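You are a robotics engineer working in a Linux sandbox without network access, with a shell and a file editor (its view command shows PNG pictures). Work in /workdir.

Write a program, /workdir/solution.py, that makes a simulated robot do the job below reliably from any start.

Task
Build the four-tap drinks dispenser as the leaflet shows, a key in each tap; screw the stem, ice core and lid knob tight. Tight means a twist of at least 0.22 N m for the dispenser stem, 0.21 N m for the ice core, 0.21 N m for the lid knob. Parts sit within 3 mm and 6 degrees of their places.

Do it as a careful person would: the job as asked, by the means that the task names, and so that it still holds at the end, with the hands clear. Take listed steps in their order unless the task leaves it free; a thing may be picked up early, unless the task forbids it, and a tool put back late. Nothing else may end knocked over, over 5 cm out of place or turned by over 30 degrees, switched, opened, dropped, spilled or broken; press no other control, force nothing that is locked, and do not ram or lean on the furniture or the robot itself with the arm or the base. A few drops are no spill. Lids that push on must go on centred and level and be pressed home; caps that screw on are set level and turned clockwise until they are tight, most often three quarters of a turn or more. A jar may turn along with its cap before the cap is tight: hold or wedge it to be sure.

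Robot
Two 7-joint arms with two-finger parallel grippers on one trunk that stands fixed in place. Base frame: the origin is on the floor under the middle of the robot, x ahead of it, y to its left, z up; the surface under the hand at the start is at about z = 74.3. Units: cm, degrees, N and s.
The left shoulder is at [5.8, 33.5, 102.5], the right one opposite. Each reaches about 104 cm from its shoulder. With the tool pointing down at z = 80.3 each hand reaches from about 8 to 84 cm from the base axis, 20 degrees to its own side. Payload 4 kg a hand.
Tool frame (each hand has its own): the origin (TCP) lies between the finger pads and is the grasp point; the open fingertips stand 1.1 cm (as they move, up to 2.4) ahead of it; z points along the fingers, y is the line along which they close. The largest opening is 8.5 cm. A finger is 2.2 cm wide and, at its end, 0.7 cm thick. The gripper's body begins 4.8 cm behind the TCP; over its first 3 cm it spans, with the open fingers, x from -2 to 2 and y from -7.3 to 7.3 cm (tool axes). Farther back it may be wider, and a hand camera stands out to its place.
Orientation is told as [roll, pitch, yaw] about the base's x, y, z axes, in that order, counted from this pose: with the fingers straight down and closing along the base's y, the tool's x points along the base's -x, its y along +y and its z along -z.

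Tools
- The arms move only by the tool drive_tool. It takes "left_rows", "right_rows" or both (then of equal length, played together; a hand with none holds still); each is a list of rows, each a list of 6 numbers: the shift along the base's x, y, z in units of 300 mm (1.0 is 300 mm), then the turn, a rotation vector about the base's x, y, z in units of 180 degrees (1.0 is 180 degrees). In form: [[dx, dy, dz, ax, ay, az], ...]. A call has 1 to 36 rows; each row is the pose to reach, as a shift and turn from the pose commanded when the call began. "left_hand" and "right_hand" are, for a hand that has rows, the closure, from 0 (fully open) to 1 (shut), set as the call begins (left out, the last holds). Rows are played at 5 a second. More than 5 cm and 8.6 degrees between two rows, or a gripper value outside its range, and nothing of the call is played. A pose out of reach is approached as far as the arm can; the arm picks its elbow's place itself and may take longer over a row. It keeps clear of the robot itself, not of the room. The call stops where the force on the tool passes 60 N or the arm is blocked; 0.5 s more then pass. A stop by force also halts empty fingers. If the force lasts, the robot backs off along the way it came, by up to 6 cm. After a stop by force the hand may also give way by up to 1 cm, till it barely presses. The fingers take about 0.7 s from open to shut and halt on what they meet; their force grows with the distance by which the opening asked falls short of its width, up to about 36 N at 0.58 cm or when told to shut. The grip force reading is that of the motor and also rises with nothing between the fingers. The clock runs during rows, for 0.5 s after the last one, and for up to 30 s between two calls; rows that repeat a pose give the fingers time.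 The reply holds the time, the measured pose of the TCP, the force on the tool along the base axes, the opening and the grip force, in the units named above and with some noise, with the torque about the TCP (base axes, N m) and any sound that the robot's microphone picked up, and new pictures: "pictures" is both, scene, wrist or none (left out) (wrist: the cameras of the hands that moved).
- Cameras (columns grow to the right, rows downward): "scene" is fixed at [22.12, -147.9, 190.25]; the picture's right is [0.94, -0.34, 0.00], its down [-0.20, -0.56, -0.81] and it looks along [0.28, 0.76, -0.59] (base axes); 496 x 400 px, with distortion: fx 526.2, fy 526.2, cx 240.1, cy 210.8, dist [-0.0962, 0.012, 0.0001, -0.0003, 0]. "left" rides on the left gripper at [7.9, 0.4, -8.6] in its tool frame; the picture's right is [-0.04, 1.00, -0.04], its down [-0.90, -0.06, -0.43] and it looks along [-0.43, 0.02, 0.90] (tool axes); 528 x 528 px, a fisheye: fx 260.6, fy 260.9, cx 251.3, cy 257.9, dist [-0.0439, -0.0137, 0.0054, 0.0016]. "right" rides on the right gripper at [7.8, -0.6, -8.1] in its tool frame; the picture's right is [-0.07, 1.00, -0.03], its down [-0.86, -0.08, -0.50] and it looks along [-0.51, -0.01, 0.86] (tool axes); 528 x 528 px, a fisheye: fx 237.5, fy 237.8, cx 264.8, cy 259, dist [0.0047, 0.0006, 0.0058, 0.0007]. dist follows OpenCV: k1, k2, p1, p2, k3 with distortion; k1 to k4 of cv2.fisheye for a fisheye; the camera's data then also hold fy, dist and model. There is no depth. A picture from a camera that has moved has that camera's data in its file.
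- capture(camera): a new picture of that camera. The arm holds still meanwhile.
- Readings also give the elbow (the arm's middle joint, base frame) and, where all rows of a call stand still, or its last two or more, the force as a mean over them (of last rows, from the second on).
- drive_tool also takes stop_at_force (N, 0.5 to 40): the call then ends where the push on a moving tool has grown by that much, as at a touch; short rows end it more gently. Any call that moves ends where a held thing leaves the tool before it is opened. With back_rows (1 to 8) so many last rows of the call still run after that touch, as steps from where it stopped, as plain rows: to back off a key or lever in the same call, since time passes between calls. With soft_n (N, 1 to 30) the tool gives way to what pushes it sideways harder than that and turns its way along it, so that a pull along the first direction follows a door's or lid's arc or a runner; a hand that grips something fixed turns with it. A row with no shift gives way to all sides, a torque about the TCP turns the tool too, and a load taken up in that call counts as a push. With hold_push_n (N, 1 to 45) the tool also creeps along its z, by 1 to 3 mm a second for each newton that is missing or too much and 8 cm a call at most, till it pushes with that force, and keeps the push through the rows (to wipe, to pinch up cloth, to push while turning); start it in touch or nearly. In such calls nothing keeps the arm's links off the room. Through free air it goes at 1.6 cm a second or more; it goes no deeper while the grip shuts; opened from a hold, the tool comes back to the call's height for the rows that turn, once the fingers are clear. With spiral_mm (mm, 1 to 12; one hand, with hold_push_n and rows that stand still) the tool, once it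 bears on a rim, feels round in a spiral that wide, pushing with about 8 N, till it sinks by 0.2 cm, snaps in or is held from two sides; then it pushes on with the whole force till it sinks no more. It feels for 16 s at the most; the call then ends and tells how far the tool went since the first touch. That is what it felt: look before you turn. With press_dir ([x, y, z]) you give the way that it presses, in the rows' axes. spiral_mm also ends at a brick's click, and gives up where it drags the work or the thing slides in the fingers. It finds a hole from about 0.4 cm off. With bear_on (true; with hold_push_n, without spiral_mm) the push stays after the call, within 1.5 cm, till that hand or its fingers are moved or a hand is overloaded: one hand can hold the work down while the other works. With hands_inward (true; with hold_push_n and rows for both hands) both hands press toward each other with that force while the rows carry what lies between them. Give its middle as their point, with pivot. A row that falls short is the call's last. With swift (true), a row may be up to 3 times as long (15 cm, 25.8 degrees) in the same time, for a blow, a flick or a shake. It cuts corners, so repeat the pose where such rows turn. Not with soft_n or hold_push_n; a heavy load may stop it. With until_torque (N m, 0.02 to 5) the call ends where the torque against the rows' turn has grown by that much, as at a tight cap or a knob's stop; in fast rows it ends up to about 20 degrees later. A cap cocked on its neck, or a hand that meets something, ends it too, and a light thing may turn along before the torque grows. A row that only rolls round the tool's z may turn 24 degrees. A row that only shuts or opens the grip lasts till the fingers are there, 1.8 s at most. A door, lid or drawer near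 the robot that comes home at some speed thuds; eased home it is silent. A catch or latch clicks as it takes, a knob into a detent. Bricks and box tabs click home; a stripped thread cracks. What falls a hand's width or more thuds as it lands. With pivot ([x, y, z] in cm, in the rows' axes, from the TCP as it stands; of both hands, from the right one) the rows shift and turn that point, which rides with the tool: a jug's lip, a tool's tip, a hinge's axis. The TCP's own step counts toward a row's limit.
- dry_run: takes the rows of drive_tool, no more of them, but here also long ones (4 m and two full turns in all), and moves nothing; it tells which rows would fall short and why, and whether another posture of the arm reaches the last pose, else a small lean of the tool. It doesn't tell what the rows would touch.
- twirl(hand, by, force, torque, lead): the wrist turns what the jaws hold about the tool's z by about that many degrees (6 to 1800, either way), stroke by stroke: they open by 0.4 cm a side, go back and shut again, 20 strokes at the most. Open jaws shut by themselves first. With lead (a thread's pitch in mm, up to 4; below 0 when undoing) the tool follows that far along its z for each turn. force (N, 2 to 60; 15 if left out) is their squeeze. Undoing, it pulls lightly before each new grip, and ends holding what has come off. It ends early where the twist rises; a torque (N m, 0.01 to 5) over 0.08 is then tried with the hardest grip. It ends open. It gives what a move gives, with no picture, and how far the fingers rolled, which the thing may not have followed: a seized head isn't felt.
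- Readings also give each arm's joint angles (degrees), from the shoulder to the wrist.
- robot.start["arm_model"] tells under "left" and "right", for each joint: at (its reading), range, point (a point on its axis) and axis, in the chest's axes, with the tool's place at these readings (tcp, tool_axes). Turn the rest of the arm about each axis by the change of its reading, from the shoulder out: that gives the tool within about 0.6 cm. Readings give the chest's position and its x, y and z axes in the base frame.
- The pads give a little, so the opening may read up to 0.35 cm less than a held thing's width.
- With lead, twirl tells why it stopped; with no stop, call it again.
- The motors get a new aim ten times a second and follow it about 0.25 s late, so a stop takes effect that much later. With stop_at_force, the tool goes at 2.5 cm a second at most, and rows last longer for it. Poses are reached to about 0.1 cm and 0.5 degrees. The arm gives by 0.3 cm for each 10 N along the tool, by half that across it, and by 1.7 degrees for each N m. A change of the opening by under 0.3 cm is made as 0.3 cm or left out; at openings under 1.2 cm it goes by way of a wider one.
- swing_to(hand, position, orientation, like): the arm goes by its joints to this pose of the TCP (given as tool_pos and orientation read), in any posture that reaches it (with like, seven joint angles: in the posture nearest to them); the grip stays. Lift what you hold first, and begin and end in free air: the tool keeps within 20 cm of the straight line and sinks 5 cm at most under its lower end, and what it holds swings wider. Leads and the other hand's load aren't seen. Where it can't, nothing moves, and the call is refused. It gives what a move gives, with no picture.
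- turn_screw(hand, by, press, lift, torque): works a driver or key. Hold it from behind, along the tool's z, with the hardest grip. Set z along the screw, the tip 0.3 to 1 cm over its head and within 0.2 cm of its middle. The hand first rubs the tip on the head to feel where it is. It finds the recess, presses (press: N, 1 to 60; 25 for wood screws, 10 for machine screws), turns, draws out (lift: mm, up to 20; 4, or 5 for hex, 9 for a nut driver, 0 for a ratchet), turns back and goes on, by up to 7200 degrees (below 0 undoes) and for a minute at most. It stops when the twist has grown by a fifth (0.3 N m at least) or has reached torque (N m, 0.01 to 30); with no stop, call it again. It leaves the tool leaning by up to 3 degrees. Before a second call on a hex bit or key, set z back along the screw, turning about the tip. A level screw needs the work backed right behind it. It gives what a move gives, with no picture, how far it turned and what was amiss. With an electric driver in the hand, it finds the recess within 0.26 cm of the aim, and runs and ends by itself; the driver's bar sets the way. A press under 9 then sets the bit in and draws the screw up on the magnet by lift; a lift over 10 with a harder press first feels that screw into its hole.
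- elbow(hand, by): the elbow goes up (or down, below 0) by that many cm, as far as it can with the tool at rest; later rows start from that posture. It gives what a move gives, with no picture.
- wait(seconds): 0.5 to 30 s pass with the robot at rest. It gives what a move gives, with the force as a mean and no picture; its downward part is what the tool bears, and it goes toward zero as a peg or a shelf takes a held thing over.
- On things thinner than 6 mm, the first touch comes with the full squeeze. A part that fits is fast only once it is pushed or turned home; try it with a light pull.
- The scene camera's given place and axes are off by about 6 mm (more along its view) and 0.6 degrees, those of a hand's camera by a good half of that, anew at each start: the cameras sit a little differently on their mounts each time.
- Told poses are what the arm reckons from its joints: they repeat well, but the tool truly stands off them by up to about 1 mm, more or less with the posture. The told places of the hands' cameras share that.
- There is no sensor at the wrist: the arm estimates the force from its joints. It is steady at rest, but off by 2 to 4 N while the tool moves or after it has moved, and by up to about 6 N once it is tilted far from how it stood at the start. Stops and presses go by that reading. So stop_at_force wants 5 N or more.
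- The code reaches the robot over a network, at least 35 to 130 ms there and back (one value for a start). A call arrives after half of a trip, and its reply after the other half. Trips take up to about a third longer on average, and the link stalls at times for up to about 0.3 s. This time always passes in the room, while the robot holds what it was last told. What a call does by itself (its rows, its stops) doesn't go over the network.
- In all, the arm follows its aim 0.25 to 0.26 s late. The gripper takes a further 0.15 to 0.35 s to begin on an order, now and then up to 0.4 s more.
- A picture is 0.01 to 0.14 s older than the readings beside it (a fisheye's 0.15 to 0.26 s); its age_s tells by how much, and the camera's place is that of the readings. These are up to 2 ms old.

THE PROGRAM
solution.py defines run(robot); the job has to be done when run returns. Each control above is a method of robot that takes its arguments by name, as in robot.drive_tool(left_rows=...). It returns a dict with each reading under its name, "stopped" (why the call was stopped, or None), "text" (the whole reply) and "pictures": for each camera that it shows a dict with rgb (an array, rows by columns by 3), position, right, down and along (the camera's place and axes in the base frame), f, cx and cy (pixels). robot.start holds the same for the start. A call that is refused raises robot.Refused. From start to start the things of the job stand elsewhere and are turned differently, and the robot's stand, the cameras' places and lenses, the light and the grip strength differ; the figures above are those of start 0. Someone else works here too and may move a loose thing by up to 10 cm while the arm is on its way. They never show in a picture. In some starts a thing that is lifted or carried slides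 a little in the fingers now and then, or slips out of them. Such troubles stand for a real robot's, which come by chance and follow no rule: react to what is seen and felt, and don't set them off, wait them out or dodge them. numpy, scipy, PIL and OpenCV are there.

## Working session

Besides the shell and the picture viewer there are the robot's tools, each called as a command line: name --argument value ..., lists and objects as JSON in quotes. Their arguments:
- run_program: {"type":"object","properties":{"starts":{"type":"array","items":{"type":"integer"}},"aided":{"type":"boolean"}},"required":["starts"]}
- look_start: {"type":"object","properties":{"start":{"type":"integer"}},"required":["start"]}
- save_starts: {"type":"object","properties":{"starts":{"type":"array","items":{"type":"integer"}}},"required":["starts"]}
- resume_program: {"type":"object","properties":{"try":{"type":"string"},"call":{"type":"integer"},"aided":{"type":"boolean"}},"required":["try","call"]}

Start 0 reads:
time_s: 0.0
left_tool_pos: [48.92, 23.76, 104.57]
left_orientation: [0.0, -0.1, 0.0]
left_ft_force: [0.0, 0.0, 0.0]
left_ft_torque: [0.0, 0.0, 0.0]
left_finger_gap: 8.52
left_grasp_force: 0.1
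left_joint angles: [-20.0, 25.4, -49.3, 83.3, 19.3, 80.0, 150.2]
left_elbow: [22.31, 39.7, 140.7]
right_tool_pos: [49.13, -23.28, 100.95]
right_orientation: [0.0, -0.1, 0.0]
right_ft_force: [0.0, 0.0, 0.0]
right_ft_torque: [0.0, 0.0, 0.0]
right_finger_gap: 8.52
right_grasp_force: 0.0
right_joint angles: [-27.3, 35.2, -67.7, 87.3, 32.9, 79.6, 137.3]
right_elbow: [26.7, -44.7, 137.17]
chest position: [0.01, -0.02, 102.49]
chest axes: [[1.0, 0.0, 0.0], [0.0, 1.0, 0.0], [0.0, 0.0, 1.0]]
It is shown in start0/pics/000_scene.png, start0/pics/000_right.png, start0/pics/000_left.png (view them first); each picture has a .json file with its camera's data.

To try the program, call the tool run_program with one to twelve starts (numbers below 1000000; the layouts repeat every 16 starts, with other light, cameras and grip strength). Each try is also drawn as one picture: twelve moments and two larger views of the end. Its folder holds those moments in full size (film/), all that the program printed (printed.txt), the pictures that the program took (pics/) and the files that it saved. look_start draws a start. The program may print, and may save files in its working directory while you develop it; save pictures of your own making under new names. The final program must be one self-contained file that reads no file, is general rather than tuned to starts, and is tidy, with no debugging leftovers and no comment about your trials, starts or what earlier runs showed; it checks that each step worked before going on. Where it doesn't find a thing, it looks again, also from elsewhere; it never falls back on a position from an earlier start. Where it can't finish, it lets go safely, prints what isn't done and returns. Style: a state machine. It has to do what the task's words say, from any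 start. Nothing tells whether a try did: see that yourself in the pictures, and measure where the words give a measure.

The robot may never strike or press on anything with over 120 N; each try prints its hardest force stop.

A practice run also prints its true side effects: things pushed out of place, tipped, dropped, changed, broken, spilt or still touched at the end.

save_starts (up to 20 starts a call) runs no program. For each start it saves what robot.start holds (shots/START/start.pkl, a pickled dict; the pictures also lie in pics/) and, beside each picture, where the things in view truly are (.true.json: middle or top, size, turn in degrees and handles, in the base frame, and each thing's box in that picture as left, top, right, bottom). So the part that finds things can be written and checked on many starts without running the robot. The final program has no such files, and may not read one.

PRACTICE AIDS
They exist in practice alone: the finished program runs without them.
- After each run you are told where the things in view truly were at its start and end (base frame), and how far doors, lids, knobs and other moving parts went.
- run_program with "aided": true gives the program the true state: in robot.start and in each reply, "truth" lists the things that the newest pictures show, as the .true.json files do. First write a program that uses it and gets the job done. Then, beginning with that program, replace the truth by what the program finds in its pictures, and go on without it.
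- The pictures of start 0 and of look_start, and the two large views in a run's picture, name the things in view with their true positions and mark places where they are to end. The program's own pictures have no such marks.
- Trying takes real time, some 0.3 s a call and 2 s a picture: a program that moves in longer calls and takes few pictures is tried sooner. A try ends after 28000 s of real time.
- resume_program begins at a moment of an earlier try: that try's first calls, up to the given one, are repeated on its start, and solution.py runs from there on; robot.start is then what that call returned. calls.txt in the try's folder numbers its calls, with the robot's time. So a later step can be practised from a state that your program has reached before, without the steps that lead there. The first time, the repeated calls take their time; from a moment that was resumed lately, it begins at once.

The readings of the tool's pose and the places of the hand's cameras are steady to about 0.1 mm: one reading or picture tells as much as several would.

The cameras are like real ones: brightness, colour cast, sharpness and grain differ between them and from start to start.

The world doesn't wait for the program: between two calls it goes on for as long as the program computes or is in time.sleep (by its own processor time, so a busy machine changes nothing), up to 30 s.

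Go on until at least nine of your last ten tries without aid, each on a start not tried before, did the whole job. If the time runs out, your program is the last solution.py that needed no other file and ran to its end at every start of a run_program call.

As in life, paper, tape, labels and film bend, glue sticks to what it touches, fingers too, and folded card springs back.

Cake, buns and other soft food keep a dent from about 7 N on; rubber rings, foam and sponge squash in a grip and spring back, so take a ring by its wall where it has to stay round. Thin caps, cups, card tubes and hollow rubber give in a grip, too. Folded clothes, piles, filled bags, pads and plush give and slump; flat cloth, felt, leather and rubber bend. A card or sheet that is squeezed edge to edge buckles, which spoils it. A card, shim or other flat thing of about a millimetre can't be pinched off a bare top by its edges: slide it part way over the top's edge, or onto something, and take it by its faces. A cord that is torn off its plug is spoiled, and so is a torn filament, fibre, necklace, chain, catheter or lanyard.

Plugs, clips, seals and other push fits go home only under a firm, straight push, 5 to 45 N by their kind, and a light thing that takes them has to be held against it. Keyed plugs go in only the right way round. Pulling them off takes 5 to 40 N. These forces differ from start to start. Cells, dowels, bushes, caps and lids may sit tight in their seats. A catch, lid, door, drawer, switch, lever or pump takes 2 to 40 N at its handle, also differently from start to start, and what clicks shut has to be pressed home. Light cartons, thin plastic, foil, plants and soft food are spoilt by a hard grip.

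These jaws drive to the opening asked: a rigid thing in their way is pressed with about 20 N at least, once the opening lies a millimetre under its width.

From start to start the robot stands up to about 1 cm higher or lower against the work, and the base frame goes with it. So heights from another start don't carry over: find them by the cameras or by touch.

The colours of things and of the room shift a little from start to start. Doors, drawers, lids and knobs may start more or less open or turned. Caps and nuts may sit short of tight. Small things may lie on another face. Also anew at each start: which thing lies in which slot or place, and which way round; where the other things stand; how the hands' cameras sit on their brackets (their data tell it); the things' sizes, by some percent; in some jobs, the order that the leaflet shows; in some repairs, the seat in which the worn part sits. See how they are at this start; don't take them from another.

```bash
cd /workdir && ls -laR . | head -50 && cat start0/pics/*.json; nproc; free -g; python3 -c "import cv2, numpy, scipy; print(cv2.__version__, numpy.__version__, scipy.__version__)"; pip list 2>/dev/null
```

```text
.:
total 16
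drwxr-xr-x  4 agent agent 4096 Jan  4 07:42 .
drwxr-xr-x 22 root  root  4096 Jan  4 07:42 ..
drwxr-xr-x  2 agent agent 4096 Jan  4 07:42 pics
drwxr-xr-x  3 agent agent 4096 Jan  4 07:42 start0

./pics:
total 8
drwxr-xr-x 2 agent agent 4096 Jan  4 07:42 .
drwxr-xr-x 4 agent agent 4096 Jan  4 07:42 ..

./start0:
total 12
drwxr-xr-x 3 agent agent 4096 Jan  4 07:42 .
drwxr-xr-x 4 agent agent 4096 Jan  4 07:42 ..
drwxr-xr-x 2 agent agent 4096 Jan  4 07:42 pics

./start0/pics:
total 1072
drwxr-xr-x 2 agent agent   4096 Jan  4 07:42 .
drwxr-xr-x 3 agent agent   4096 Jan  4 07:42 ..
-rw-r--r-- 1 agent agent    273 Jan  1  1970 000_left.json
-rw-r--r-- 1 agent agent 410798 Jan  1  1970 000_left.png
-rw-r--r-- 1 agent agent    273 Jan  1  1970 000_right.json
-rw-r--r-- 1 agent agent 342249 Jan  1  1970 000_right.png
-rw-r--r-- 1 agent agent    275 Jan  1  1970 000_scene.json
-rw-r--r-- 1 agent agent 316222 Jan  1  1970 000_scene.png
{"position": [40.96, 24.01, 113.16], "right": [0.0431, 0.9983, 0.0394], "down": [0.8998, -0.0559, 0.4327], "along": [0.4342, 0.0168, -0.9007], "f": 260.6, "cx": 251.3, "cy": 257.9, "fy": 260.9, "dist": [-0.0439, -0.0137, 0.0054, 0.0016], "model": "fisheye", "age_s": 0.213}{"position": [41.37, -23.86, 108.95], "right": [0.0725, 0.9969, 0.0291], "down": [0.8586, -0.0773, 0.5068], "along": [0.5075, -0.0118, -0.8616], "f": 237.5, "cx": 264.8, "cy": 259.0, "fy": 237.8, "dist": [0.0047, 0.0006, 0.0058, 0.0007], "model": "fisheye", "age_s": 0.199}{"position": [22.12, -147.9, 190.25], "right": [0.9394, -0.3428, 0.0], "down": [-0.2027, -0.5555, -0.8064], "along": [0.2765, 0.7576, -0.5913], "f": 526.2, "cx": 240.1, "cy": 210.8, "fy": 526.2, "dist": [-0.0962, 0.012, 0.0001, -0.0003, 0], "model": "radial", "age_s": 0.047}2
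               total        used        free      shared  buff/cache   available
Mem:               3           0           3           0           0           3
Swap:              0           0           0
4.12.0 2.3.5 1.16.1
```

View /workdir/start0/pics/000_scene.png

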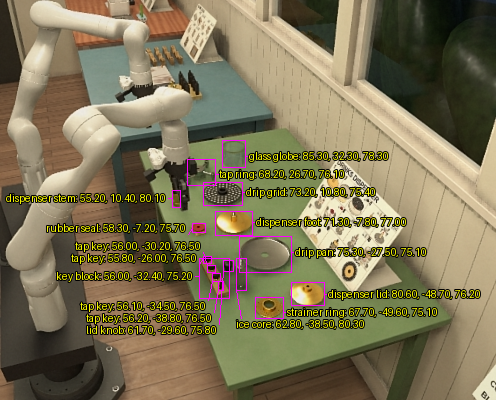

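View /workdir/start0/pics/000_right.png

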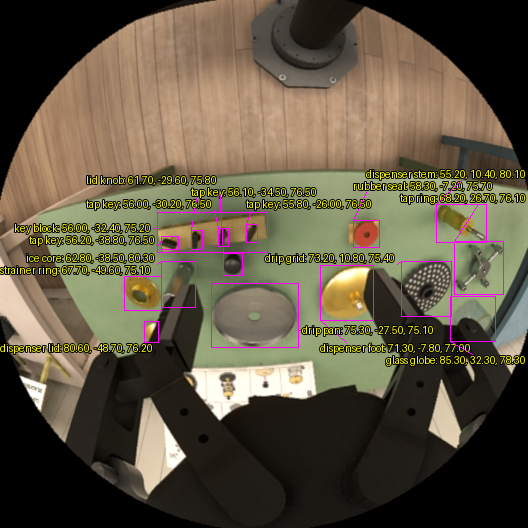

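View /workdir/start0/pics/000_left.png

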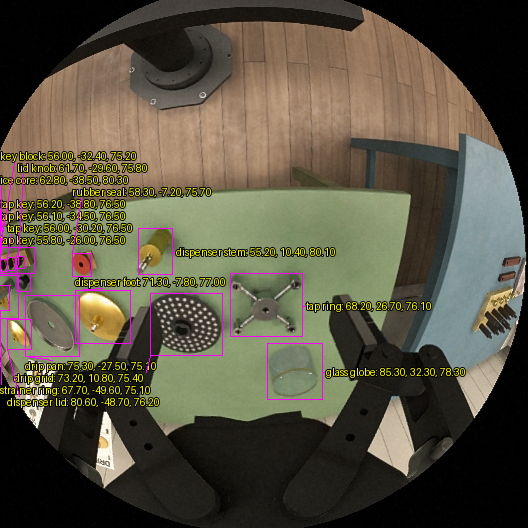

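save_starts --starts '[0,1,2,3,4,5,6,7,8,9,10,11,12,13,14,15]'

```text
shots/0: start.pkl, pics/000_scene.true.json, pics/000_right.true.json, pics/000_left.true.json
shots/1: start.pkl, pics/000_scene.true.json, pics/000_right.true.json, pics/000_left.true.json
shots/2: start.pkl, pics/000_scene.true.json, pics/000_right.true.json, pics/000_left.true.json
shots/3: start.pkl, pics/000_scene.true.json, pics/000_right.true.json, pics/000_left.true.json
shots/4: start.pkl, pics/000_scene.true.json, pics/000_right.true.json, pics/000_left.true.json
shots/5: start.pkl, pics/000_scene.true.json, pics/000_right.true.json, pics/000_left.true.json
shots/6: start.pkl, pics/000_scene.true.json, pics/000_right.true.json, pics/000_left.true.json
shots/7: start.pkl, pics/000_scene.true.json, pics/000_right.true.json, pics/000_left.true.json
shots/8: start.pkl, pics/000_scene.true.json, pics/000_right.true.json, pics/000_left.true.json
shots/9: start.pkl, pics/000_scene.true.json, pics/000_right.true.json, pics/000_left.true.json
shots/10: start.pkl, pics/000_scene.true.json, pics/000_right.true.json, pics/000_left.true.json
shots/11: start.pkl, pics/000_scene.true.json, pics/000_right.true.json, pics/000_left.true.json
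shots/12: start.pkl, pics/000_scene.true.json, pics/000_right.true.json, pics/000_left.true.json
shots/13: start.pkl, pics/000_scene.true.json, pics/000_right.true.json, pics/000_left.true.json
shots/14: start.pkl, pics/000_scene.true.json, pics/000_right.true.json, pics/000_left.true.json
shots/15: start.pkl, pics/000_scene.true.json, pics/000_right.true.json, pics/000_left.true.json
```

look_start --start 1

```text
time_s: 0.0
left_tool_pos: [51.61, 17.08, 102.46]
left_orientation: [0.0, 0.0, -0.1]
left_ft_force: [0.0, 0.0, 0.0]
left_ft_torque: [0.0, 0.0, 0.0]
left_finger_gap: 8.52
left_grasp_force: 0.0
left_joint angles: [-5.2, 30.4, -41.0, 77.4, 19.7, 79.3, 144.6]
left_elbow: [26.81, 35.6, 139.01]
right_tool_pos: [47.06, -27.25, 101.05]
right_orientation: [0.0, -0.1, -0.1]
right_ft_force: [0.0, 0.0, 0.0]
right_ft_torque: [0.0, 0.0, 0.0]
right_finger_gap: 8.52
right_grasp_force: 0.0
right_joint angles: [-38.6, 39.6, -81.9, 92.1, 39.5, 83.1, 133.4]
right_elbow: [25.89, -50.31, 135.31]
chest position: [-0.0, 0.0, 102.48]
chest axes: [[1.0, -0.0004, 0.0], [0.0004, 1.0, 0.0], [0.0, 0.0, 1.0]]
pictures: runs/002_start1/pics/000_scene.png, runs/002_start1/pics/000_right.png, runs/002_start1/pics/000_left.png
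```

View /workdir/runs/002_start1/pics/000_scene.png

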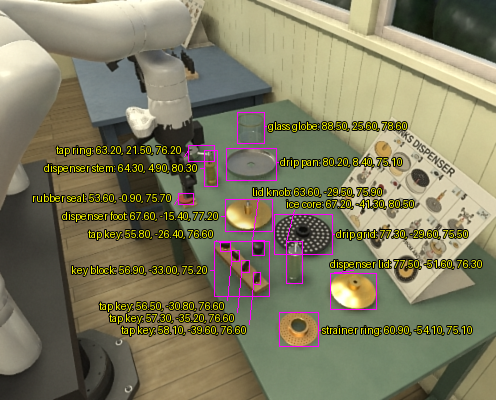

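```bash
cd /workdir && mkdir -p dev && cat > dev/truth.py <<'E'
import json,glob,pickle
def truth(s):
    out={}
    for c in ['scene','right','left']:
        d=json.load(open(f'/workdir/shots/{s}/pics/000_{c}.true.json'))
        for t in d['things']:
            out[(t['name'],tuple(t['centre']))]=t
    return list(out.values())
E
python3 -c "
import sys; sys.path.insert(0,'dev')
from truth import *
import collections
tab=collections.defaultdict(list)
for s in range(16):
    for t in truth(s): tab[t['name']].append((s,t))
for n,l in tab.items():
    if n=='tap key': continue
    print(n)
    print('  '+' '.join(f\"{s}:({t['centre'][0]:.0f},{t['centre'][1]:.0f})\" for s,t in l))
    print('  size '+' '.join(f\"{t['size'][0]}x{t['size'][2]}\" for s,t in l))
    if n in('key block','tap ring'): print('  yaw',[t['yaw'] for s,t in l])
    if n in('dispenser foot','rubber seal'):print('  z',[t['foot_top_z'][0] for s,t in l])
    if any(t['tilt'] for s,t in l): print('tilt',[t['tilt'] for s,t in l])
for s in range(16):
    st=pickle.load(open(f'shots/{s}/start.pkl','rb'))
    print(s,[(c,p['rgb'].shape[:2],p['f'],p['model']) for c,p in st['pictures'].items()],st['pictures']['scene']['position'],st['left_tool_pos'],st['right_tool_pos'])
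"
```

```text
dispenser foot
  0:(71,-8) 1:(68,-15) 2:(71,-26) 3:(72,-22) 4:(74,-16) 5:(76,-14) 6:(66,-28) 7:(71,-12) 8:(67,1) 9:(74,-22) 10:(72,-13) 11:(70,-11) 12:(76,-18) 13:(65,-28) 14:(74,-24) 15:(64,-30)
  size 13.0x5.4 13.5x5.6 12.7x5.3 12.6x5.3 13.4x5.6 13.1x5.5 12.7x5.3 12.9x5.4 13.3x5.6 13.4x5.6 12.7x5.3 12.8x5.4 12.6x5.3 13.6x5.7 12.9x5.4 12.6x5.3
  z [74.3, 74.3, 74.0, 73.8, 74.5, 73.7, 74.1, 74.8, 73.2, 74.5, 73.1, 74.4, 73.1, 73.0, 74.3, 74.1]
drip pan
  0:(75,-28) 1:(80,8) 2:(84,-6) 3:(86,-2) 4:(87,5) 5:(80,3) 6:(84,-7) 7:(76,5) 8:(90,21) 9:(82,3) 10:(81,3) 11:(76,-31) 12:(83,-1) 13:(80,-10) 14:(90,-5) 15:(75,-8)
  size 16.8x1.5 17.4x1.6 16.4x1.5 16.3x1.5 17.4x1.6 16.9x1.5 16.5x1.5 16.7x1.5 17.2x1.6 17.4x1.6 16.4x1.5 16.5x1.5 16.3x1.5 17.6x1.6 16.7x1.5 16.3x1.5
drip grid
  0:(73,11) 1:(77,-30) 2:(70,-46) 3:(77,-43) 4:(67,21) 5:(72,-36) 6:(69,-49) 7:(65,23) 8:(85,-16) 9:(71,-61) 10:(76,-35) 11:(74,5) 12:(78,-37) 13:(71,-52) 14:(71,-42) 15:(67,-50)
  size 15.2x2.3 15.9x2.4 15.0x2.2 14.8x2.2 15.8x2.4 15.4x2.3 15.0x2.2 15.2x2.3 15.7x2.4 15.8x2.4 14.9x2.2 15.0x2.3 14.8x2.2 16.0x2.4 15.2x2.3 14.8x2.2
tap ring
  0:(68,27) 1:(63,22) 2:(72,7) 3:(66,19) 4:(74,-32) 5:(67,15) 6:(72,9) 7:(77,-30) 8:(88,-35) 9:(68,14) 10:(65,21) 11:(67,28) 12:(71,22) 13:(67,8) 14:(69,13) 15:(66,8)
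  size 15.6x3.6 16.2x3.8 15.3x3.6 15.2x3.5 16.2x3.8 15.7x3.7 15.3x3.6 15.6x3.6 16.0x3.7 16.2x3.8 15.3x3.5 15.4x3.6 15.2x3.5 16.3x3.8 15.5x3.6 15.1x3.5
  yaw [-47.0, -39.0, -49.0, -74.0, -57.0, -67.0, -48.0, -59.0, -16.0, -52.0, -72.0, -15.0, -76.0, -39.0, -42.0, -68.0]
rubber seal
  0:(58,-7) 1:(54,-1) 2:(55,-16) 3:(61,-4) 4:(56,-0) 5:(62,-16) 6:(70,-15) 7:(58,-3) 8:(55,15) 9:(60,-16) 10:(55,-6) 11:(58,-8) 12:(60,-10) 13:(54,-21) 14:(53,-21) 15:(57,-15)
  size 4.6x0.5 4.8x0.5 4.5x0.5 4.4x0.5 4.7x0.5 4.6x0.5 4.5x0.5 4.6x0.5 4.7x0.5 4.7x0.5 4.5x0.5 4.5x0.5 4.4x0.5 4.8x0.5 4.5x0.5 4.4x0.5
  z [75.4, 75.5, 75.1, 74.8, 75.6, 74.9, 75.3, 75.9, 74.4, 75.5, 74.3, 75.6, 74.1, 74.2, 75.4, 75.2]
glass globe
  0:(85,32) 1:(88,26) 2:(86,10) 3:(92,19) 4:(91,26) 5:(91,17) 6:(91,9) 7:(85,28) 8:(75,44) 9:(85,23) 10:(84,24) 11:(91,19) 12:(89,21) 13:(90,7) 14:(92,10) 15:(85,10)
  size 9.6x8.1 10.0x8.4 9.4x7.9 9.3x7.9 9.9x8.4 9.7x8.2 9.4x8.0 9.6x8.1 9.8x8.3 9.9x8.4 9.4x7.9 9.4x8.0 9.3x7.9 10.0x8.5 9.5x8.1 9.3x7.9
strainer ring
  0:(68,-50) 1:(61,-54) 2:(58,-66) 3:(58,-58) 4:(63,-48) 5:(50,-55) 6:(57,-59) 7:(55,-44) 8:(74,-39) 9:(56,-57) 10:(60,-58) 11:(63,-58) 12:(54,-51) 13:(47,-58) 14:(54,-55) 15:(50,-62)
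  size 8.2x1.5 8.5x1.6 8.0x1.5 8.0x1.5 8.5x1.6 8.3x1.5 8.1x1.5 8.2x1.5 8.4x1.6 8.5x1.6 8.0x1.5 8.1x1.5 8.0x1.5 8.6x1.6 8.1x1.5 7.9x1.5
dispenser lid
  0:(81,-49) 1:(78,-52) 2:(72,-67) 3:(75,-61) 4:(78,-48) 5:(75,-54) 6:(69,-64) 7:(78,-46) 8:(58,34) 9:(69,-41) 10:(77,-54) 11:(76,-47) 12:(76,-52) 13:(69,-69) 14:(73,-58) 15:(64,-67)
  size 10.1x3.7 10.5x3.9 9.9x3.6 9.8x3.6 10.5x3.9 10.2x3.7 9.9x3.7 10.1x3.7 10.4x3.8 10.5x3.9 9.9x3.6 10.0x3.7 9.8x3.6 10.6x3.9 10.0x3.7 9.8x3.6
dispenser stem
  0:(55,10) 1:(64,5) 2:(68,-11) 3:(69,-5) 4:(64,-0) 5:(58,5) 6:(66,-4) 7:(63,10) 8:(60,22) 9:(65,-1) 10:(66,1) 11:(63,-0) 12:(68,-1) 13:(60,-8) 14:(67,-1) 15:(57,-5)
  size 3.4x11.5 3.6x12.0 3.4x11.3 3.3x11.2 3.6x12.0 3.5x11.6 3.4x11.3 3.4x11.5 3.5x11.8 3.6x12.0 3.4x11.3 3.4x11.4 3.3x11.2 3.6x12.1 3.4x11.5 3.3x11.2
ice core
  0:(63,-38) 1:(67,-41) 2:(57,-49) 3:(64,-48) 4:(63,-38) 5:(58,-41) 6:(58,-49) 7:(65,-37) 8:(69,-24) 9:(55,-49) 10:(65,-45) 11:(60,-43) 12:(63,-40) 13:(53,-49) 14:(60,-43) 15:(51,-53)
  size 3.0x11.9 3.2x12.4 3.0x11.7 3.0x11.6 3.2x12.4 3.1x12.0 3.0x11.7 3.0x11.9 3.1x12.2 3.2x12.4 3.0x11.7 3.0x11.8 3.0x11.6 3.2x12.5 3.0x11.8 3.0x11.6
lid knob
  0:(62,-30) 1:(64,-30) 2:(51,-32) 3:(63,-40) 4:(61,-25) 5:(58,-22) 6:(59,-45) 7:(66,-24) 8:(68,-11) 9:(51,-26) 10:(61,-35) 11:(53,-16) 12:(62,-33) 13:(57,-44) 14:(62,-32) 15:(59,-41)
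  size 3.0x3.0 3.2x3.2 3.0x3.0 3.0x3.0 3.2x3.2 3.1x3.1 3.0x3.0 3.0x3.0 3.1x3.1 3.2x3.2 3.0x3.0 3.0x3.0 3.0x3.0 3.2x3.2 3.0x3.0 3.0x3.0
key block
  0:(56,-32) 1:(57,-33) 3:(55,-43) 5:(50,-37) 6:(53,-41) 7:(58,-27) 8:(62,-17) 9:(50,-38) 12:(54,-26) 13:(47,-40) 14:(50,-37)
  size 17.1x1.7 17.8x1.8 16.7x1.7 17.3x1.7 16.9x1.7 17.1x1.7 17.6x1.8 17.8x1.8 16.7x1.7 18.0x1.8 17.1x1.7
  yaw [-88.0, -80.0, -98.0, -94.0, -103.0, -80.0, -81.0, -102.0, -106.0, -95.0, -102.0]
seal rest
  2:(55,-16) 4:(56,-0) 10:(54,-6) 11:(58,-8) 15:(57,-15)
  size 5.6x1.1 6.0x1.1 5.9x1.2 6.1x1.1 6.2x1.1
0 [('scene', (400, 496), 526.2, 'radial'), ('right', (528, 528), 237.5, 'fisheye'), ('left', (528, 528), 260.6, 'fisheye')] [  22.12 -147.9   190.25] [48.92, 23.76, 104.57] [49.13, -23.28, 100.95]
1 [('scene', (400, 496), 380.7, 'radial'), ('right', (528, 528), 237.0, 'fisheye'), ('left', (528, 528), 247.0, 'fisheye')] [ 32.49 -92.08 146.86] [51.61, 17.08, 102.46] [47.06, -27.25, 101.05]
2 [('scene', (400, 496), 377.9, 'radial'), ('right', (528, 528), 254.4, 'fisheye'), ('left', (528, 528), 232.9, 'fisheye')] [ 24.75 -77.25 167.81] [52.89, 12.64, 100.68] [46.72, -27.69, 103.49]
3 [('scene', (400, 496), 354.7, 'radial'), ('right', (528, 528), 238.9, 'fisheye'), ('left', (528, 528), 243.8, 'fisheye')] [ 51.7   45.82 167.46] [44.95, 9.52, 103.42] [50.29, -28.56, 98.61]
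4 [('scene', (400, 496), 526.2, 'radial'), ('right', (528, 528), 242.5, 'fisheye'), ('left', (528, 528), 242.5, 'fisheye')] [  22.49 -104.41  176.38] [51.87, 16.12, 99.83] [46.71, -27.81, 108.86]
5 [('scene', (400, 496), 521.0, 'radial'), ('right', (528, 528), 231.5, 'fisheye'), ('left', (528, 528), 263.7, 'fisheye')] [ -14.81 -107.12  155.51] [50.12, 20.98, 104.09] [41.49, -19.93, 107.52]
6 [('scene', (400, 496), 370.6, 'radial'), ('right', (528, 528), 253.7, 'fisheye'), ('left', (528, 528), 256.2, 'fisheye')] [ 38.31 -83.23 165.06] [37.3, 4.26, 103.51] [49.35, -38.68, 101.07]
7 [('scene', (400, 496), 389.5, 'radial'), ('right', (528, 528), 254.6, 'fisheye'), ('left', (528, 528), 263.7, 'fisheye')] [ 46.92 -88.43 161.47] [44.86, 10.12, 106.96] [48.18, -25.16, 100.29]
8 [('scene', (400, 496), 497.9, 'radial'), ('right', (528, 528), 255.8, 'fisheye'), ('left', (528, 528), 254.5, 'fisheye')] [  60.49 -108.04  167.92] [42.9, 16.5, 107.75] [51.99, -15.78, 103.02]
9 [('scene', (400, 496), 373.7, 'radial'), ('right', (528, 528), 245.7, 'fisheye'), ('left', (528, 528), 246.8, 'fisheye')] [ 32.62 -94.8  157.99] [44.38, 11.91, 109.09] [53.39, -32.82, 100.84]
10 [('scene', (400, 496), 505.7, 'radial'), ('right', (528, 528), 259.8, 'fisheye'), ('left', (528, 528), 258.3, 'fisheye')] [   1.61 -108.76  164.2 ] [49.13, 23.25, 107.11] [50.61, -19.88, 104.89]
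11 [('scene', (400, 496), 485.7, 'radial'), ('right', (528, 528), 267.2, 'fisheye'), ('left', (528, 528), 250.1, 'fisheye')] [ 33.15 -95.25 199.36] [42.55, 17.49, 106.48] [50.82, -19.22, 101.9]
12 [('scene', (400, 496), 400.0, 'radial'), ('right', (528, 528), 248.7, 'fisheye'), ('left', (528, 528), 242.2, 'fisheye')] [ 13.19 -93.1  144.38] [44.27, 12.28, 106.39] [49.11, -23.18, 106.36]
13 [('scene', (400, 496), 437.3, 'radial'), ('right', (528, 528), 248.6, 'fisheye'), ('left', (528, 528), 243.4, 'fisheye')] [ 60.5   52.28 149.61] [45.76, 4.63, 99.11] [45.7, -29.39, 107.91]
14 [('scene', (400, 496), 401.8, 'radial'), ('right', (528, 528), 250.6, 'fisheye'), ('left', (528, 528), 250.5, 'fisheye')] [  6.65 -82.76 143.19] [51.28, 18.05, 99.61] [44.3, -31.48, 108.85]
15 [('scene', (400, 496), 407.8, 'radial'), ('right', (528, 528), 263.3, 'fisheye'), ('left', (528, 528), 258.2, 'fisheye')] [ 12.19 -85.58 160.87] [53.34, 10.47, 99.43] [42.48, -33.95, 108.51]
```

```bash
cd /workdir && python3 -c "
import cv2,numpy as np
ims=[cv2.resize(cv2.imread(f'shots/{s}/pics/000_scene.png'),(496,400)) for s in range(16)]
cv2.imwrite('pics/m.png',np.vstack([np.hstack(ims[i*4:i*4+4]) for i in range(4)]))
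"
```

```text
(no output)
```

View /workdir/pics/m.png

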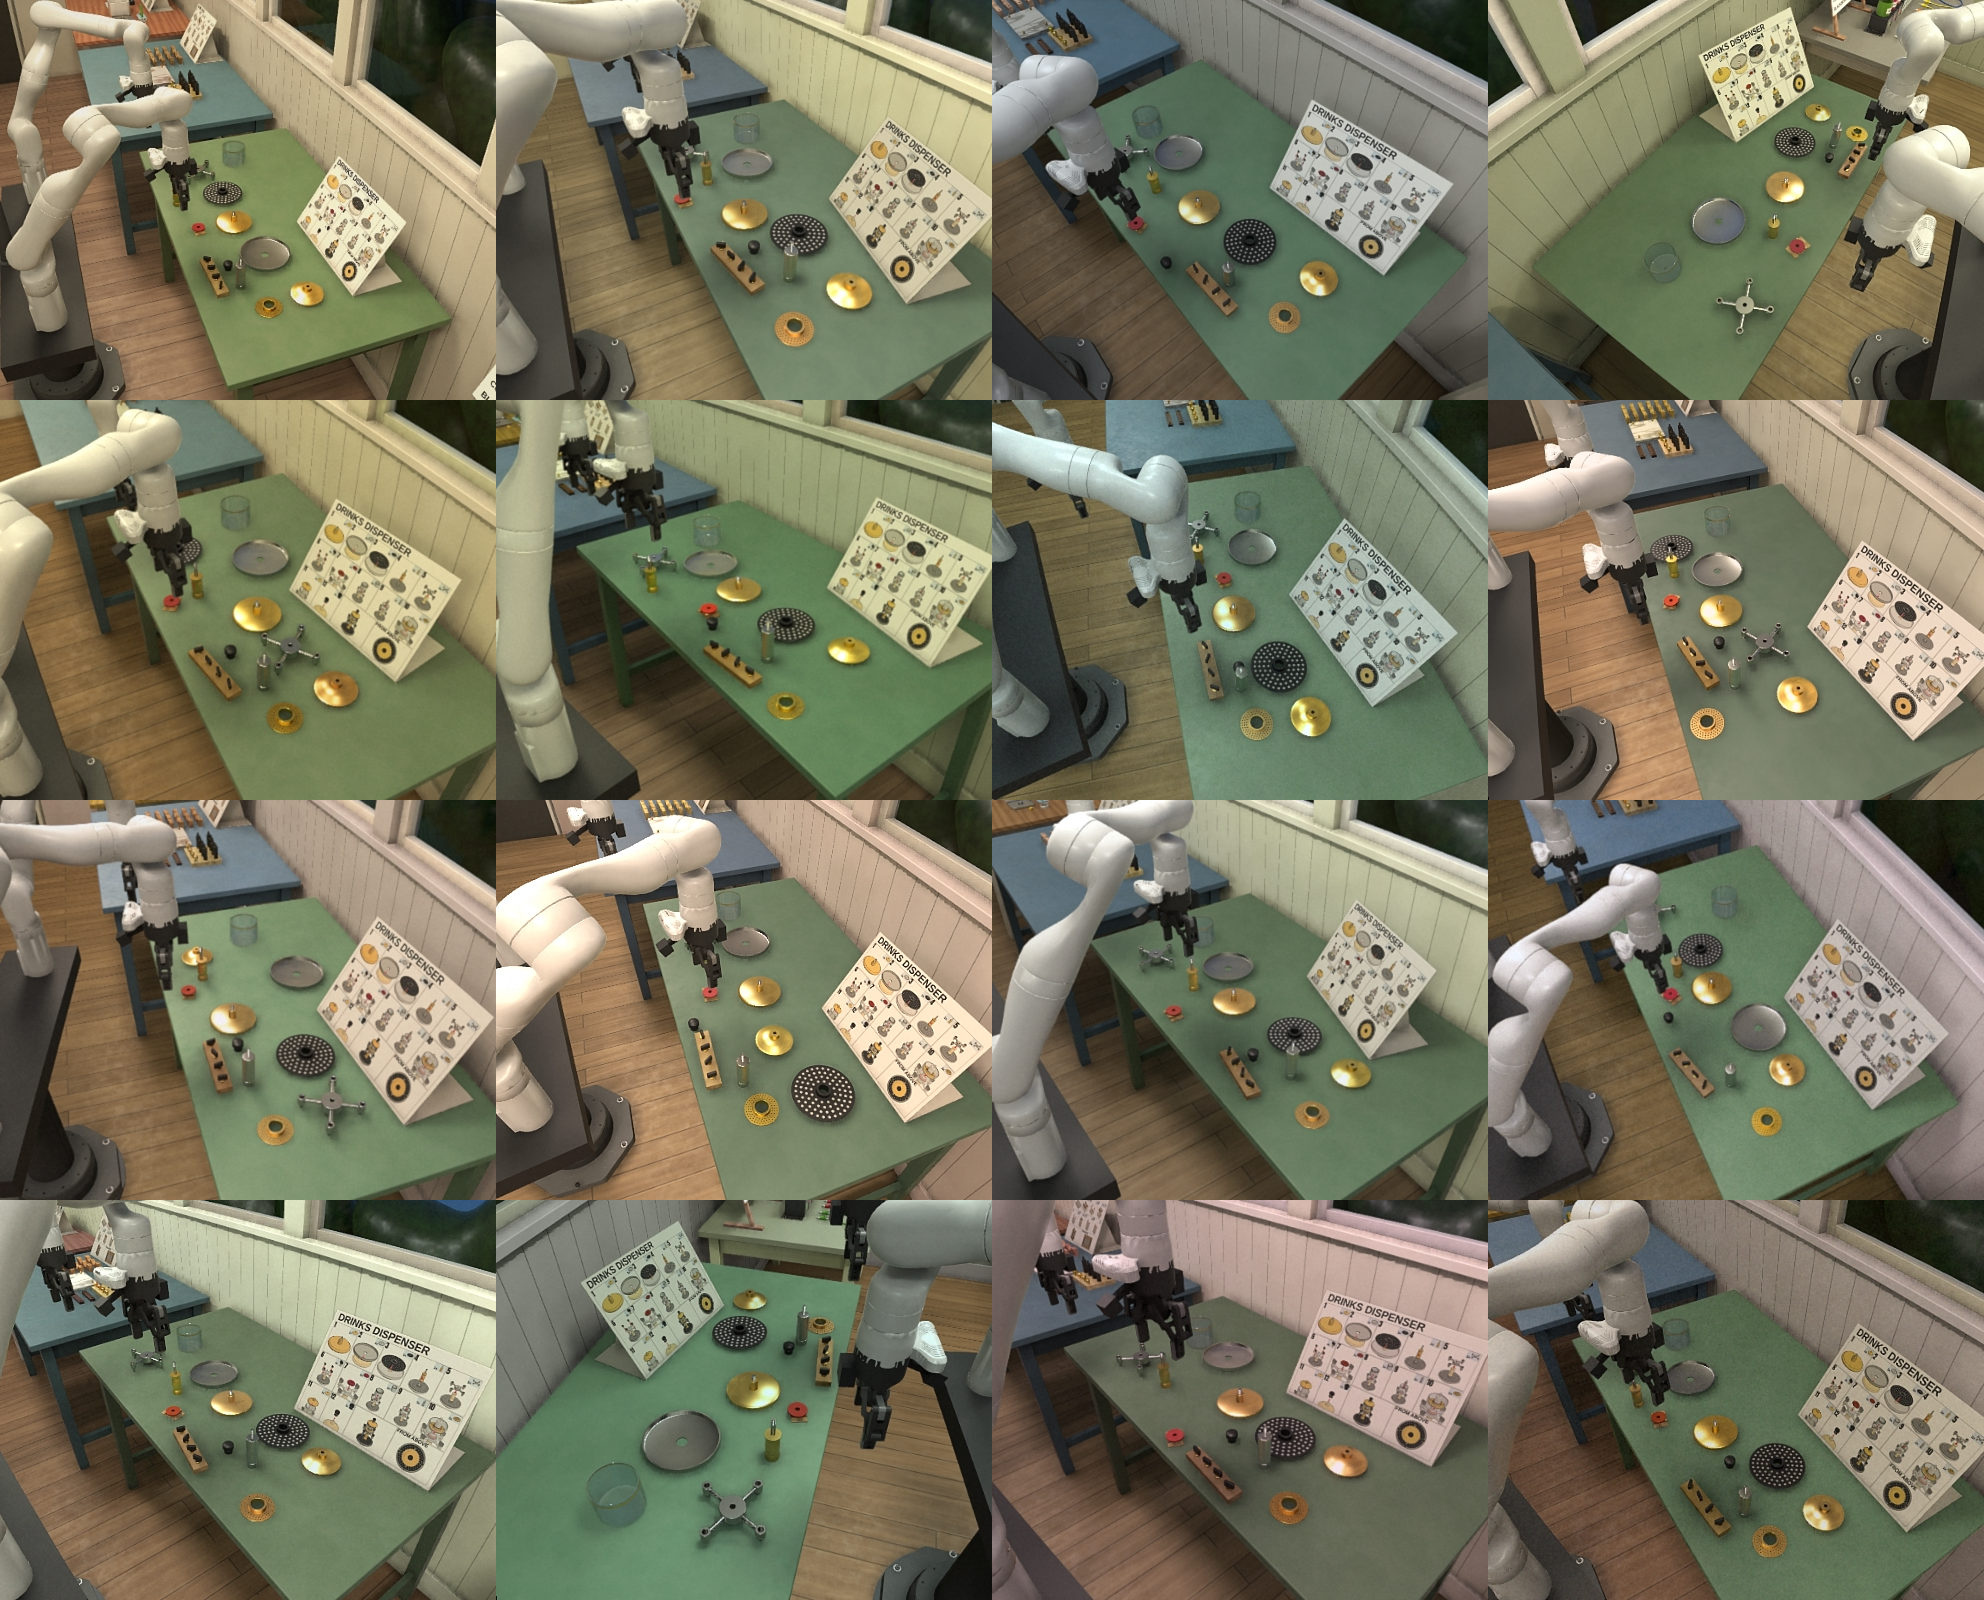

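```bash
cd /workdir && cat > dev/base.py <<'E'
import math, pickle, time
import numpy as np, cv2
from scipy.spatial.transform import Rotation as Rot
R0=np.diag([-1.,1.,-1.])
def rpy(r,p,y): return Rot.from_euler('xyz',[r,p,y],degrees=True).as_matrix()@R0
class Cam:
    def __init__(s,p):
        s.p=np.array(p['position'],float); s.R=np.array([p['right'],p['down'],p['along']],float)
        s.f=np.array([p['f'],p.get('fy',p['f'])]); s.c=np.array([p['cx'],p['cy']]); s.d=np.array(p.get('dist',[0]*5),float)
        s.fish=p.get('model')=='fisheye'; s.rgb=p.get('rgb')
    def proj(s,P):
        q=(np.asarray(P,float)-s.p)@s.R.T
        if s.fish:
            r=np.hypot(q[...,0],q[...,1])+1e-12; t=np.arctan2(r,q[...,2]); t2=t*t; k=s.d
            td=t*(1+t2*(k[0]+t2*(k[1]+t2*(k[2]+t2*k[3]))))
            return q[...,:2]*(td/r)[...,None]*s.f+s.c
        x=q[...,0]/q[...,2]; y=q[...,1]/q[...,2]; r2=x*x+y*y; k1,k2,p1,p2,k3=s.d
        g=1+r2*(k1+r2*(k2+r2*k3))
        return np.stack([x*g+2*p1*x*y+p2*(r2+2*x*x),y*g+p1*(r2+2*y*y)+2*p2*x*y],-1)*s.f+s.c
    def ray(s,uv):
        m=(np.asarray(uv,float)-s.c)/s.f; rd=np.hypot(m[...,0],m[...,1])+1e-12; k=s.d
        if s.fish:
            t=rd.copy()
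            for _ in range(12):
                t2=t*t; t=rd/(1+t2*(k[0]+t2*(k[1]+t2*(k[2]+t2*k[3]))))
            q=np.concatenate([m*(np.sin(t)/rd)[...,None],np.cos(t)[...,None]],-1)
        else:
            r=rd.copy()
            for _ in range(12): r=rd/(1+r*r*(k[0]+r*r*(k[1]+r*r*k[4])))
            q=np.concatenate([m*(r/rd)[...,None],np.ones_like(r)[...,None]],-1); q/=np.linalg.norm(q,axis=-1,keepdims=True)
        return q@s.R
    def onz(s,uv,z):
        d=s.ray(uv); return s.p+d*((z-s.p[2])/d[...,2])[...,None]
class Bot:
    def __init__(s,robot):
        s.r=robot; s.last=robot.start; s.shots=[]
        s.P={h:np.array(s.last[h+'_tool_pos'],float) for h in('left','right')}
        s.R={h:rpy(*s.last[h+'_orientation']) for h in('left','right')}
    def sync(s,h):
        s.P[h]=np.array(s.last[h+'_tool_pos'],float); s.R[h]=rpy(*s.last[h+'_orientation'])
    def show(s,h,tag=''):
        l=s.last
        print(tag,h,'t',l['time_s'],'cmd',np.round(s.P[h],2),'pos',l[h+'_tool_pos'],l[h+'_orientation'],'F',l[h+'_ft_force'],'T',l[h+'_ft_torque'],'gap',l[h+'_finger_gap'],l[h+'_grasp_force'],'STOP' if l['stopped'] else '',l['stopped'] or '')
    def move(s,h,P=None,R=None,step=4.5,ang=8,grip=None,hold=0,**kw):
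        P=s.P[h] if P is None else np.array(P,float); R=s.R[h] if R is None else R
        while True:
            d=P-s.P[h]; w=Rot.from_matrix(R@s.R[h].T).as_rotvec()
            n=max(1,math.ceil(np.linalg.norm(d)/step),math.ceil(math.degrees(np.linalg.norm(w))/ang))
            m=min(n,36-hold)
            rows=[list(map(float,np.r_[d*i/n/30,w*i/n/math.pi])) for i in range(1,m+1)]
            rows+=[rows[-1]]*hold
            a={h+'_rows':rows}
            if grip is not None: a[h+'_hand']=grip
            s.last=s.r.drive_tool(**a,**kw)
            s.P[h]=s.P[h]+d*m/n; s.R[h]=Rot.from_rotvec(w*m/n).as_matrix()@s.R[h]
            if s.last['stopped']:
                s.show(h,'stopped'); s.sync(h); return s.last
            if m==n: return s.last
    def snap(s,c,tag=''):
        r=s.r.capture(camera=c); p=dict(r['pictures'][c]); p['tag']=tag; p['cam']=c; p['truth']=r.get('truth')
        p['read']={k:v for k,v in s.last.items() if k not in('pictures','text','arm_model','truth')}
        s.shots.append(p); pickle.dump(s.shots,open('shots.pkl','wb')); return p
E
python3 -c "
import sys; sys.path.insert(0,'dev')
from base import *
st=pickle.load(open('shots/0/start.pkl','rb')); c=Cam(st['pictures']['scene'])
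print(c.onz([[357,294],[296,216]],74.3)); 
for z in (90,93,96): print(c.onz([[398,218],[338,157]],z))
"
```

```text
[[ 95.3291551  -52.45889443  74.3       ]
 [ 94.55996385  -9.43440341  74.3       ]]
[[ 1.14989033e+02 -4.03731561e+01  9.00000000e+01]
 [ 1.15344133e+02  7.95345330e-02  9.00000000e+01]]
[[112.20990983 -43.59091697  93.        ]
 [112.55438344  -4.34878071  93.        ]]
[[109.43078665 -46.80867788  96.        ]
 [109.76463382  -8.77709596  96.        ]]
```

```bash
cd /workdir && cat dev/base.py > solution.py && cat >> solution.py <<'E'
def run(robot):
    b=Bot(robot)
    print([m for m in dir(robot) if not m.startswith('_')])
    h='right'
    b.move(h,[60,-30,112])
    R=rpy(0,-50,0)
    for y,u in[(-19,20),(-31,20),(-43,20),(-43,9),(-31,9),(-19,9)]:
        q=np.array([95+u*.47,y,74.3+u*.88]); cam=q+np.array([-.88,0,.47])*16
        b.move(h,cam-R@np.array([7.8,-.6,-8.1]),R,hold=2); b.show(h); b.snap(h,'leaf')
    print(b.last['text'])
    b.move(h,[70,-25,105],rpy(0,0,0))
    for n,x,y,z in[('pan',75.3,-27.5,84),('lid',80.6,-48.7,84),('strainer',69,-51,80),('core',62.8,-38.5,90),('keys',56,-27,82),('seal',58.3,-7.2,80),('foot',71.3,-7.8,84)]:
        b.move(h,[*b.P[h][:2],92]); b.move(h,[x,y,92]); b.move(h,[x,y,z],hold=2); b.show(h); b.snap(h,n)
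    b.move(h,[*b.P[h][:2],100]); b.move(h,[50,-30,100])
    h='left'
    for n,x,y,z in[('stem',55.2,10.4,89),('grid',73.2,10.8,82),('ring',68.2,26.7,82),('globe',82.3,32.3,87)]:
        b.move(h,[*b.P[h][:2],94]); b.move(h,[x,y,94]); b.move(h,[x,y,z],hold=2); b.show(h); b.snap(h,n)
    b.move(h,[*b.P[h][:2],100])
E
```

```text
(no output)
```

run_program --starts '[0]' --aided true

```text
start 0: the program ran to its end; ended at 79 s after 61 calls; force stops 0; side effects: none; picture: runs/003_start0/film.png
truly, at the start (base frame, cm): dispenser foot middle [71.3, -7.8, 77.0], turned -114.0 degrees; drip pan middle [75.3, -27.5, 75.1], turned -90.0 degrees; drip grid middle [73.2, 10.8, 75.4], turned -111.0 degrees; tap ring middle [68.2, 26.7, 76.1], turned -47.0 degrees; tap key middle [55.8, -26.0, 76.5], turned -32.0 degrees; tap key middle [56.0, -30.2, 76.5], turned -13.0 degrees; tap key middle [56.1, -34.5, 76.5], turned -8.0 degrees; tap key middle [56.2, -38.8, 76.5], turned -117.0 degrees; rubber seal middle [58.3, -7.2, 75.7], turned 108.0 degrees; glass globe middle [85.3, 32.3, 78.3], turned -62.0 degrees; strainer ring middle [67.7, -49.6, 75.1], turned -69.0 degrees; dispenser lid middle [80.6, -48.7, 76.2], turned -85.0 degrees; dispenser stem middle [55.2, 10.4, 80.1], turned -95.0 degrees; ice core middle [62.8, -38.5, 80.3], turned -95.0 degrees; lid knob middle [61.7, -29.6, 75.8], turned -93.0 degrees; key block middle [56.0, -32.4, 75.2], turned -88.0 degrees
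truly, at the end (base frame, cm): dispenser foot middle [80.7, -5.0, 77.0], turned -114.0 degrees; drip pan middle [75.3, -27.5, 75.1], turned -90.0 degrees; drip grid middle [73.2, 10.8, 75.4], turned -111.0 degrees; tap ring middle [68.2, 26.7, 76.1], turned -47.0 degrees; tap key middle [55.8, -26.0, 76.5], turned -32.0 degrees; tap key middle [56.0, -30.2, 76.5], turned -13.0 degrees; tap key middle [56.1, -34.5, 76.5], turned -8.0 degrees; tap key middle [56.2, -38.8, 76.5], turned -117.0 degrees; rubber seal middle [58.3, -7.2, 75.7], turned 108.0 degrees; glass globe middle [85.3, 32.3, 78.3], turned -62.0 degrees; strainer ring middle [67.7, -49.6, 75.1], turned -69.0 degrees; dispenser lid middle [80.6, -48.7, 76.2], turned -85.0 degrees; dispenser stem middle [55.2, 10.4, 80.1], turned -95.0 degrees; ice core middle [62.8, -38.5, 80.3], turned -95.0 degrees; lid knob middle [61.7, -29.6, 75.8], turned -93.0 degrees; key block middle [56.0, -32.4, 75.2], turned -88.0 degrees
0.12, -0.38] gap 8.52 0.1  
 right t 13.7 cmd [ 96.37 -18.4   90.51] pos [91.83, -18.47, 91.57] [-0.2, -45.7, -0.1] F [-0.5, -0.5, -0.6] T [0.19, -0.04, -0.1] gap 8.52 0.0  
time_s: 13.7
left_tool_pos: [48.92, 23.76, 104.59]
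left_orientation: [0.0, -0.1, 0.0]
left_ft_force: [0.5, 0.2, 0.3]
left_mean force: [0.46, 0.13, 0.3]
left_ft_torque: [-0.05, 0.04, -0.08]
left_finger_gap: 8.52
left_grasp_force: 0.0
left_joint angles: [-20.0, 25.3, -49.3, 83.3, 19.3, 80.0, 150.2]
left_elbow: [22.29, 39.69, 140.7]
right_tool_pos: [91.83, -18.47, 91.57]
right_orientation: [-0.2, -45.7, -0.1]
right_ft_force: [-0.5, -0.5, -0.6]
right_mean force: [0.12, 0.59, -0.63]
right_ft_torque: [0.19, -0.04, -0.1]
right_finger_gap: 8.52
right_grasp_force: 0.0
right_joint angles: [-7.8, 79.4, -85.4, 50.5, 112.8, 61.1, 129.1]
right_elbow: [46.7, -39.7, 110.79]
right joints allow a turn about the tool's z of: [330.0, -40.0]
chest position: [0.01, -0.02, 102.49]
chest axes: [[1.0, 0.0, 0.0], [0.0, 1.0, 0.0], [0.0, 0.0, 1.0]]
 right t 19.6 cmd [ 75.3 -27.5  84. ] pos [70.79, -27.63, 85.01] [-0.1, 4.5, -0.2] F [1.3, -1.2, -0.8] T [0.26, 0.33, -0.26] gap 8.52 0.0  
 right t 25.4 cmd [ 80.6 -48.7  84. ] pos [73.26, -38.32, 85.05] [-0.2, 4.1, -0.2] F [-0.7, 0.0, 0.3] T [0.12, -0.09, -0.12] gap 8.52 0.0  
 right t 30.4 cmd [ 69. -51.  80.] pos [61.89, -40.6, 81.23] [-0.1, 3.9, -0.3] F [0.3, -1.7, 3.8] T [0.34, -0.03, -0.01] gap 8.52 0.2  
 right t 34.9 cmd [ 62.8 -38.5  90. ] pos [55.51, -28.17, 90.96] [-0.2, 4.1, -0.2] F [0.2, -1.0, -0.6] T [0.35, 0.08, -0.08] gap 8.52 0.0  
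 right t 39.3 cmd [ 56. -27.  82.] pos [48.81, -16.72, 83.01] [-0.2, 4.1, -0.2] F [-0.1, 0.2, -0.5] T [0.07, 0.03, -0.13] gap 8.52 0.0  
 right t 44.6 cmd [58.3 -7.2 80. ] pos [51.03, 3.12, 80.95] [-0.2, 4.1, -0.2] F [-0.1, 0.4, 0.4] T [0.14, 0.01, 0.05] gap 8.52 0.0  
 right t 49.3 cmd [71.3 -7.8 84. ] pos [64.03, 2.57, 84.94] [-0.2, 4.1, -0.2] F [-0.2, -0.7, 0.0] T [0.28, -0.12, -0.09] gap 8.52 0.2  
 left t 59.3 cmd [55.2 10.4 89. ] pos [55.21, 10.48, 89.03] [0.0, -0.1, 0.0] F [0.1, 1.4, 0.2] T [-0.3, 0.09, 0.01] gap 8.52 0.1  
 left t 65.7 cmd [73.2 10.8 82. ] pos [72.63, 10.9, 82.02] [-0.1, -0.2, 0.0] F [-0.1, -1.5, -0.6] T [0.17, 0.07, 0.05] gap 8.52 0.0  
 left t 70.6 cmd [68.2 26.7 82. ] pos [67.61, 26.74, 82.0] [-0.1, -0.2, 0.0] F [0.6, 0.5, -1.0] T [-0.19, 0.13, 0.02] gap 8.52 0.1  
 left t 76.7 cmd [82.3 32.3 87. ] pos [76.1, 30.08, 86.95] [-0.1, -0.2, 0.0] F [-0.3, -0.7, 0.2] T [0.04, 0.06, 0.04] gap 8.52 0.0
```

```bash
cd /workdir && ls runs/003_start0 runs/003_start0/pics | head -80; head -8 runs/003_start0/printed.txt; head -5 runs/003_start0/calls.txt | cut -c1-300
cat > dev/vw.py <<'E'
import sys; sys.path.insert(0,'/workdir/dev')
from base import *
def load(run): return pickle.load(open(f'/workdir/runs/{run}/shots.pkl','rb'))
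def grid(ims,n,name='m'):
    h=max(i.shape[0] for i in ims); w=max(i.shape[1] for i in ims)
    ims=[cv2.copyMakeBorder(i,0,h-i.shape[0],0,w-i.shape[1],0) for i in ims]
    while len(ims)%n: ims.append(np.zeros_like(ims[0]))
    m=np.vstack([np.hstack(ims[i:i+n]) for i in range(0,len(ims),n)])
    cv2.imwrite(f'/workdir/pics/{name}.png',m[...,::-1])
def plane(c,o,u,v,w,h,ppc):
    a,b=np.meshgrid(np.arange(int(w*ppc))/ppc,np.arange(int(h*ppc))/ppc)
    uv=c.proj(np.array(o)+a[...,None]*np.array(u)+b[...,None]*np.array(v)).astype(np.float32)
    return cv2.remap(c.rgb,uv[...,0],uv[...,1],cv2.INTER_LANCZOS4)
def face(c,P,size,px=500):
    P=np.array(P,float); d=P-c.p; d/=np.linalg.norm(d)
    u=np.cross(d,[0,0,1.]); u/=np.linalg.norm(u); v=np.cross(d,u)
    return plane(c,P-u*size/2-v*size/2,u,v,size,size,px/size)
E
python3 -c "
import sys; sys.path.insert(0,'dev')
from vw import *
S=load('003_start0')
ims=[]
for p,(y,u) in zip([S[i] for i in (0,1,2,5,4,3)],[(-19,20),(-31,20),(-43,20),(-19,9),(-31,9),(-43,9)]):
    u+=8; ims.append(plane(Cam(p),[95+u*.47,y+9,74.3+u*.88],[0,-1,0],[-.47,0,-.88],18,18,36))
grid(ims,3)
"
```

```text
runs/003_start0:
calls.txt
film
film.png
pics
printed.txt
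shots.pkl
solution.py

runs/003_start0/pics:
000_left.json
000_left.png
000_right.json
000_right.png
000_scene.json
000_scene.png
003_right.json
003_right.png
006_right.json
006_right.png
008_right.json
008_right.png
010_right.json
010_right.png
013_right.json
013_right.png
015_right.json
015_right.png
021_right.json
021_right.png
026_right.json
026_right.png
031_right.json
031_right.png
035_right.json
035_right.png
040_right.json
040_right.png
045_right.json
045_right.png
050_right.json
050_right.png
057_left.json
057_left.png
062_left.json
062_left.png
067_left.json
067_left.png
072_left.json
072_left.png
['Refused', 'start']
 right t 4.3 cmd [101.54 -18.4  100.19] pos [97.21, -19.55, 101.29] [0.3, -45.2, -0.3] F [-1.6, 1.0, -2.4] T [0.01, -0.24, -0.2] gap 8.52 0.0  
 right t 6.1 cmd [101.54 -30.4  100.19] pos [97.22, -31.61, 101.29] [0.3, -45.1, -0.4] F [-0.7, 1.9, -1.7] T [0.13, -0.11, -0.07] gap 8.52 0.1  
 right t 8.6 cmd [101.54 -42.4  100.19] pos [97.02, -42.55, 101.19] [-0.1, -45.7, -0.2] F [-0.6, 1.7, -0.4] T [0.01, 0.1, -0.29] gap 8.52 0.0  
 right t 10.3 cmd [ 96.37 -42.4   90.51] pos [91.77, -42.43, 91.56] [-0.1, -45.7, -0.2] F [-1.5, 0.3, -0.6] T [0.2, -0.12, -0.05] gap 8.52 0.0  
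 right t 12.0 cmd [ 96.37 -30.4   90.51] pos [91.82, -30.49, 91.59] [-0.2, -45.7, -0.1] F [-0.1, 2.0, -1.8] T [-0.01, -0.12, -0.38] gap 8.52 0.1  
 right t 13.7 cmd [ 96.37 -18.4   90.51] pos [91.83, -18.47, 91.57] [-0.2, -45.7, -0.1] F [-0.5, -0.5, -0.6] T [0.19, -0.04, -0.1] gap 8.52 0.0  
time_s: 13.7
1 1.4 s drive_tool
2 4.3 s drive_tool
3 4.4 s capture
4 6.1 s drive_tool
5 6.2 s capture
```

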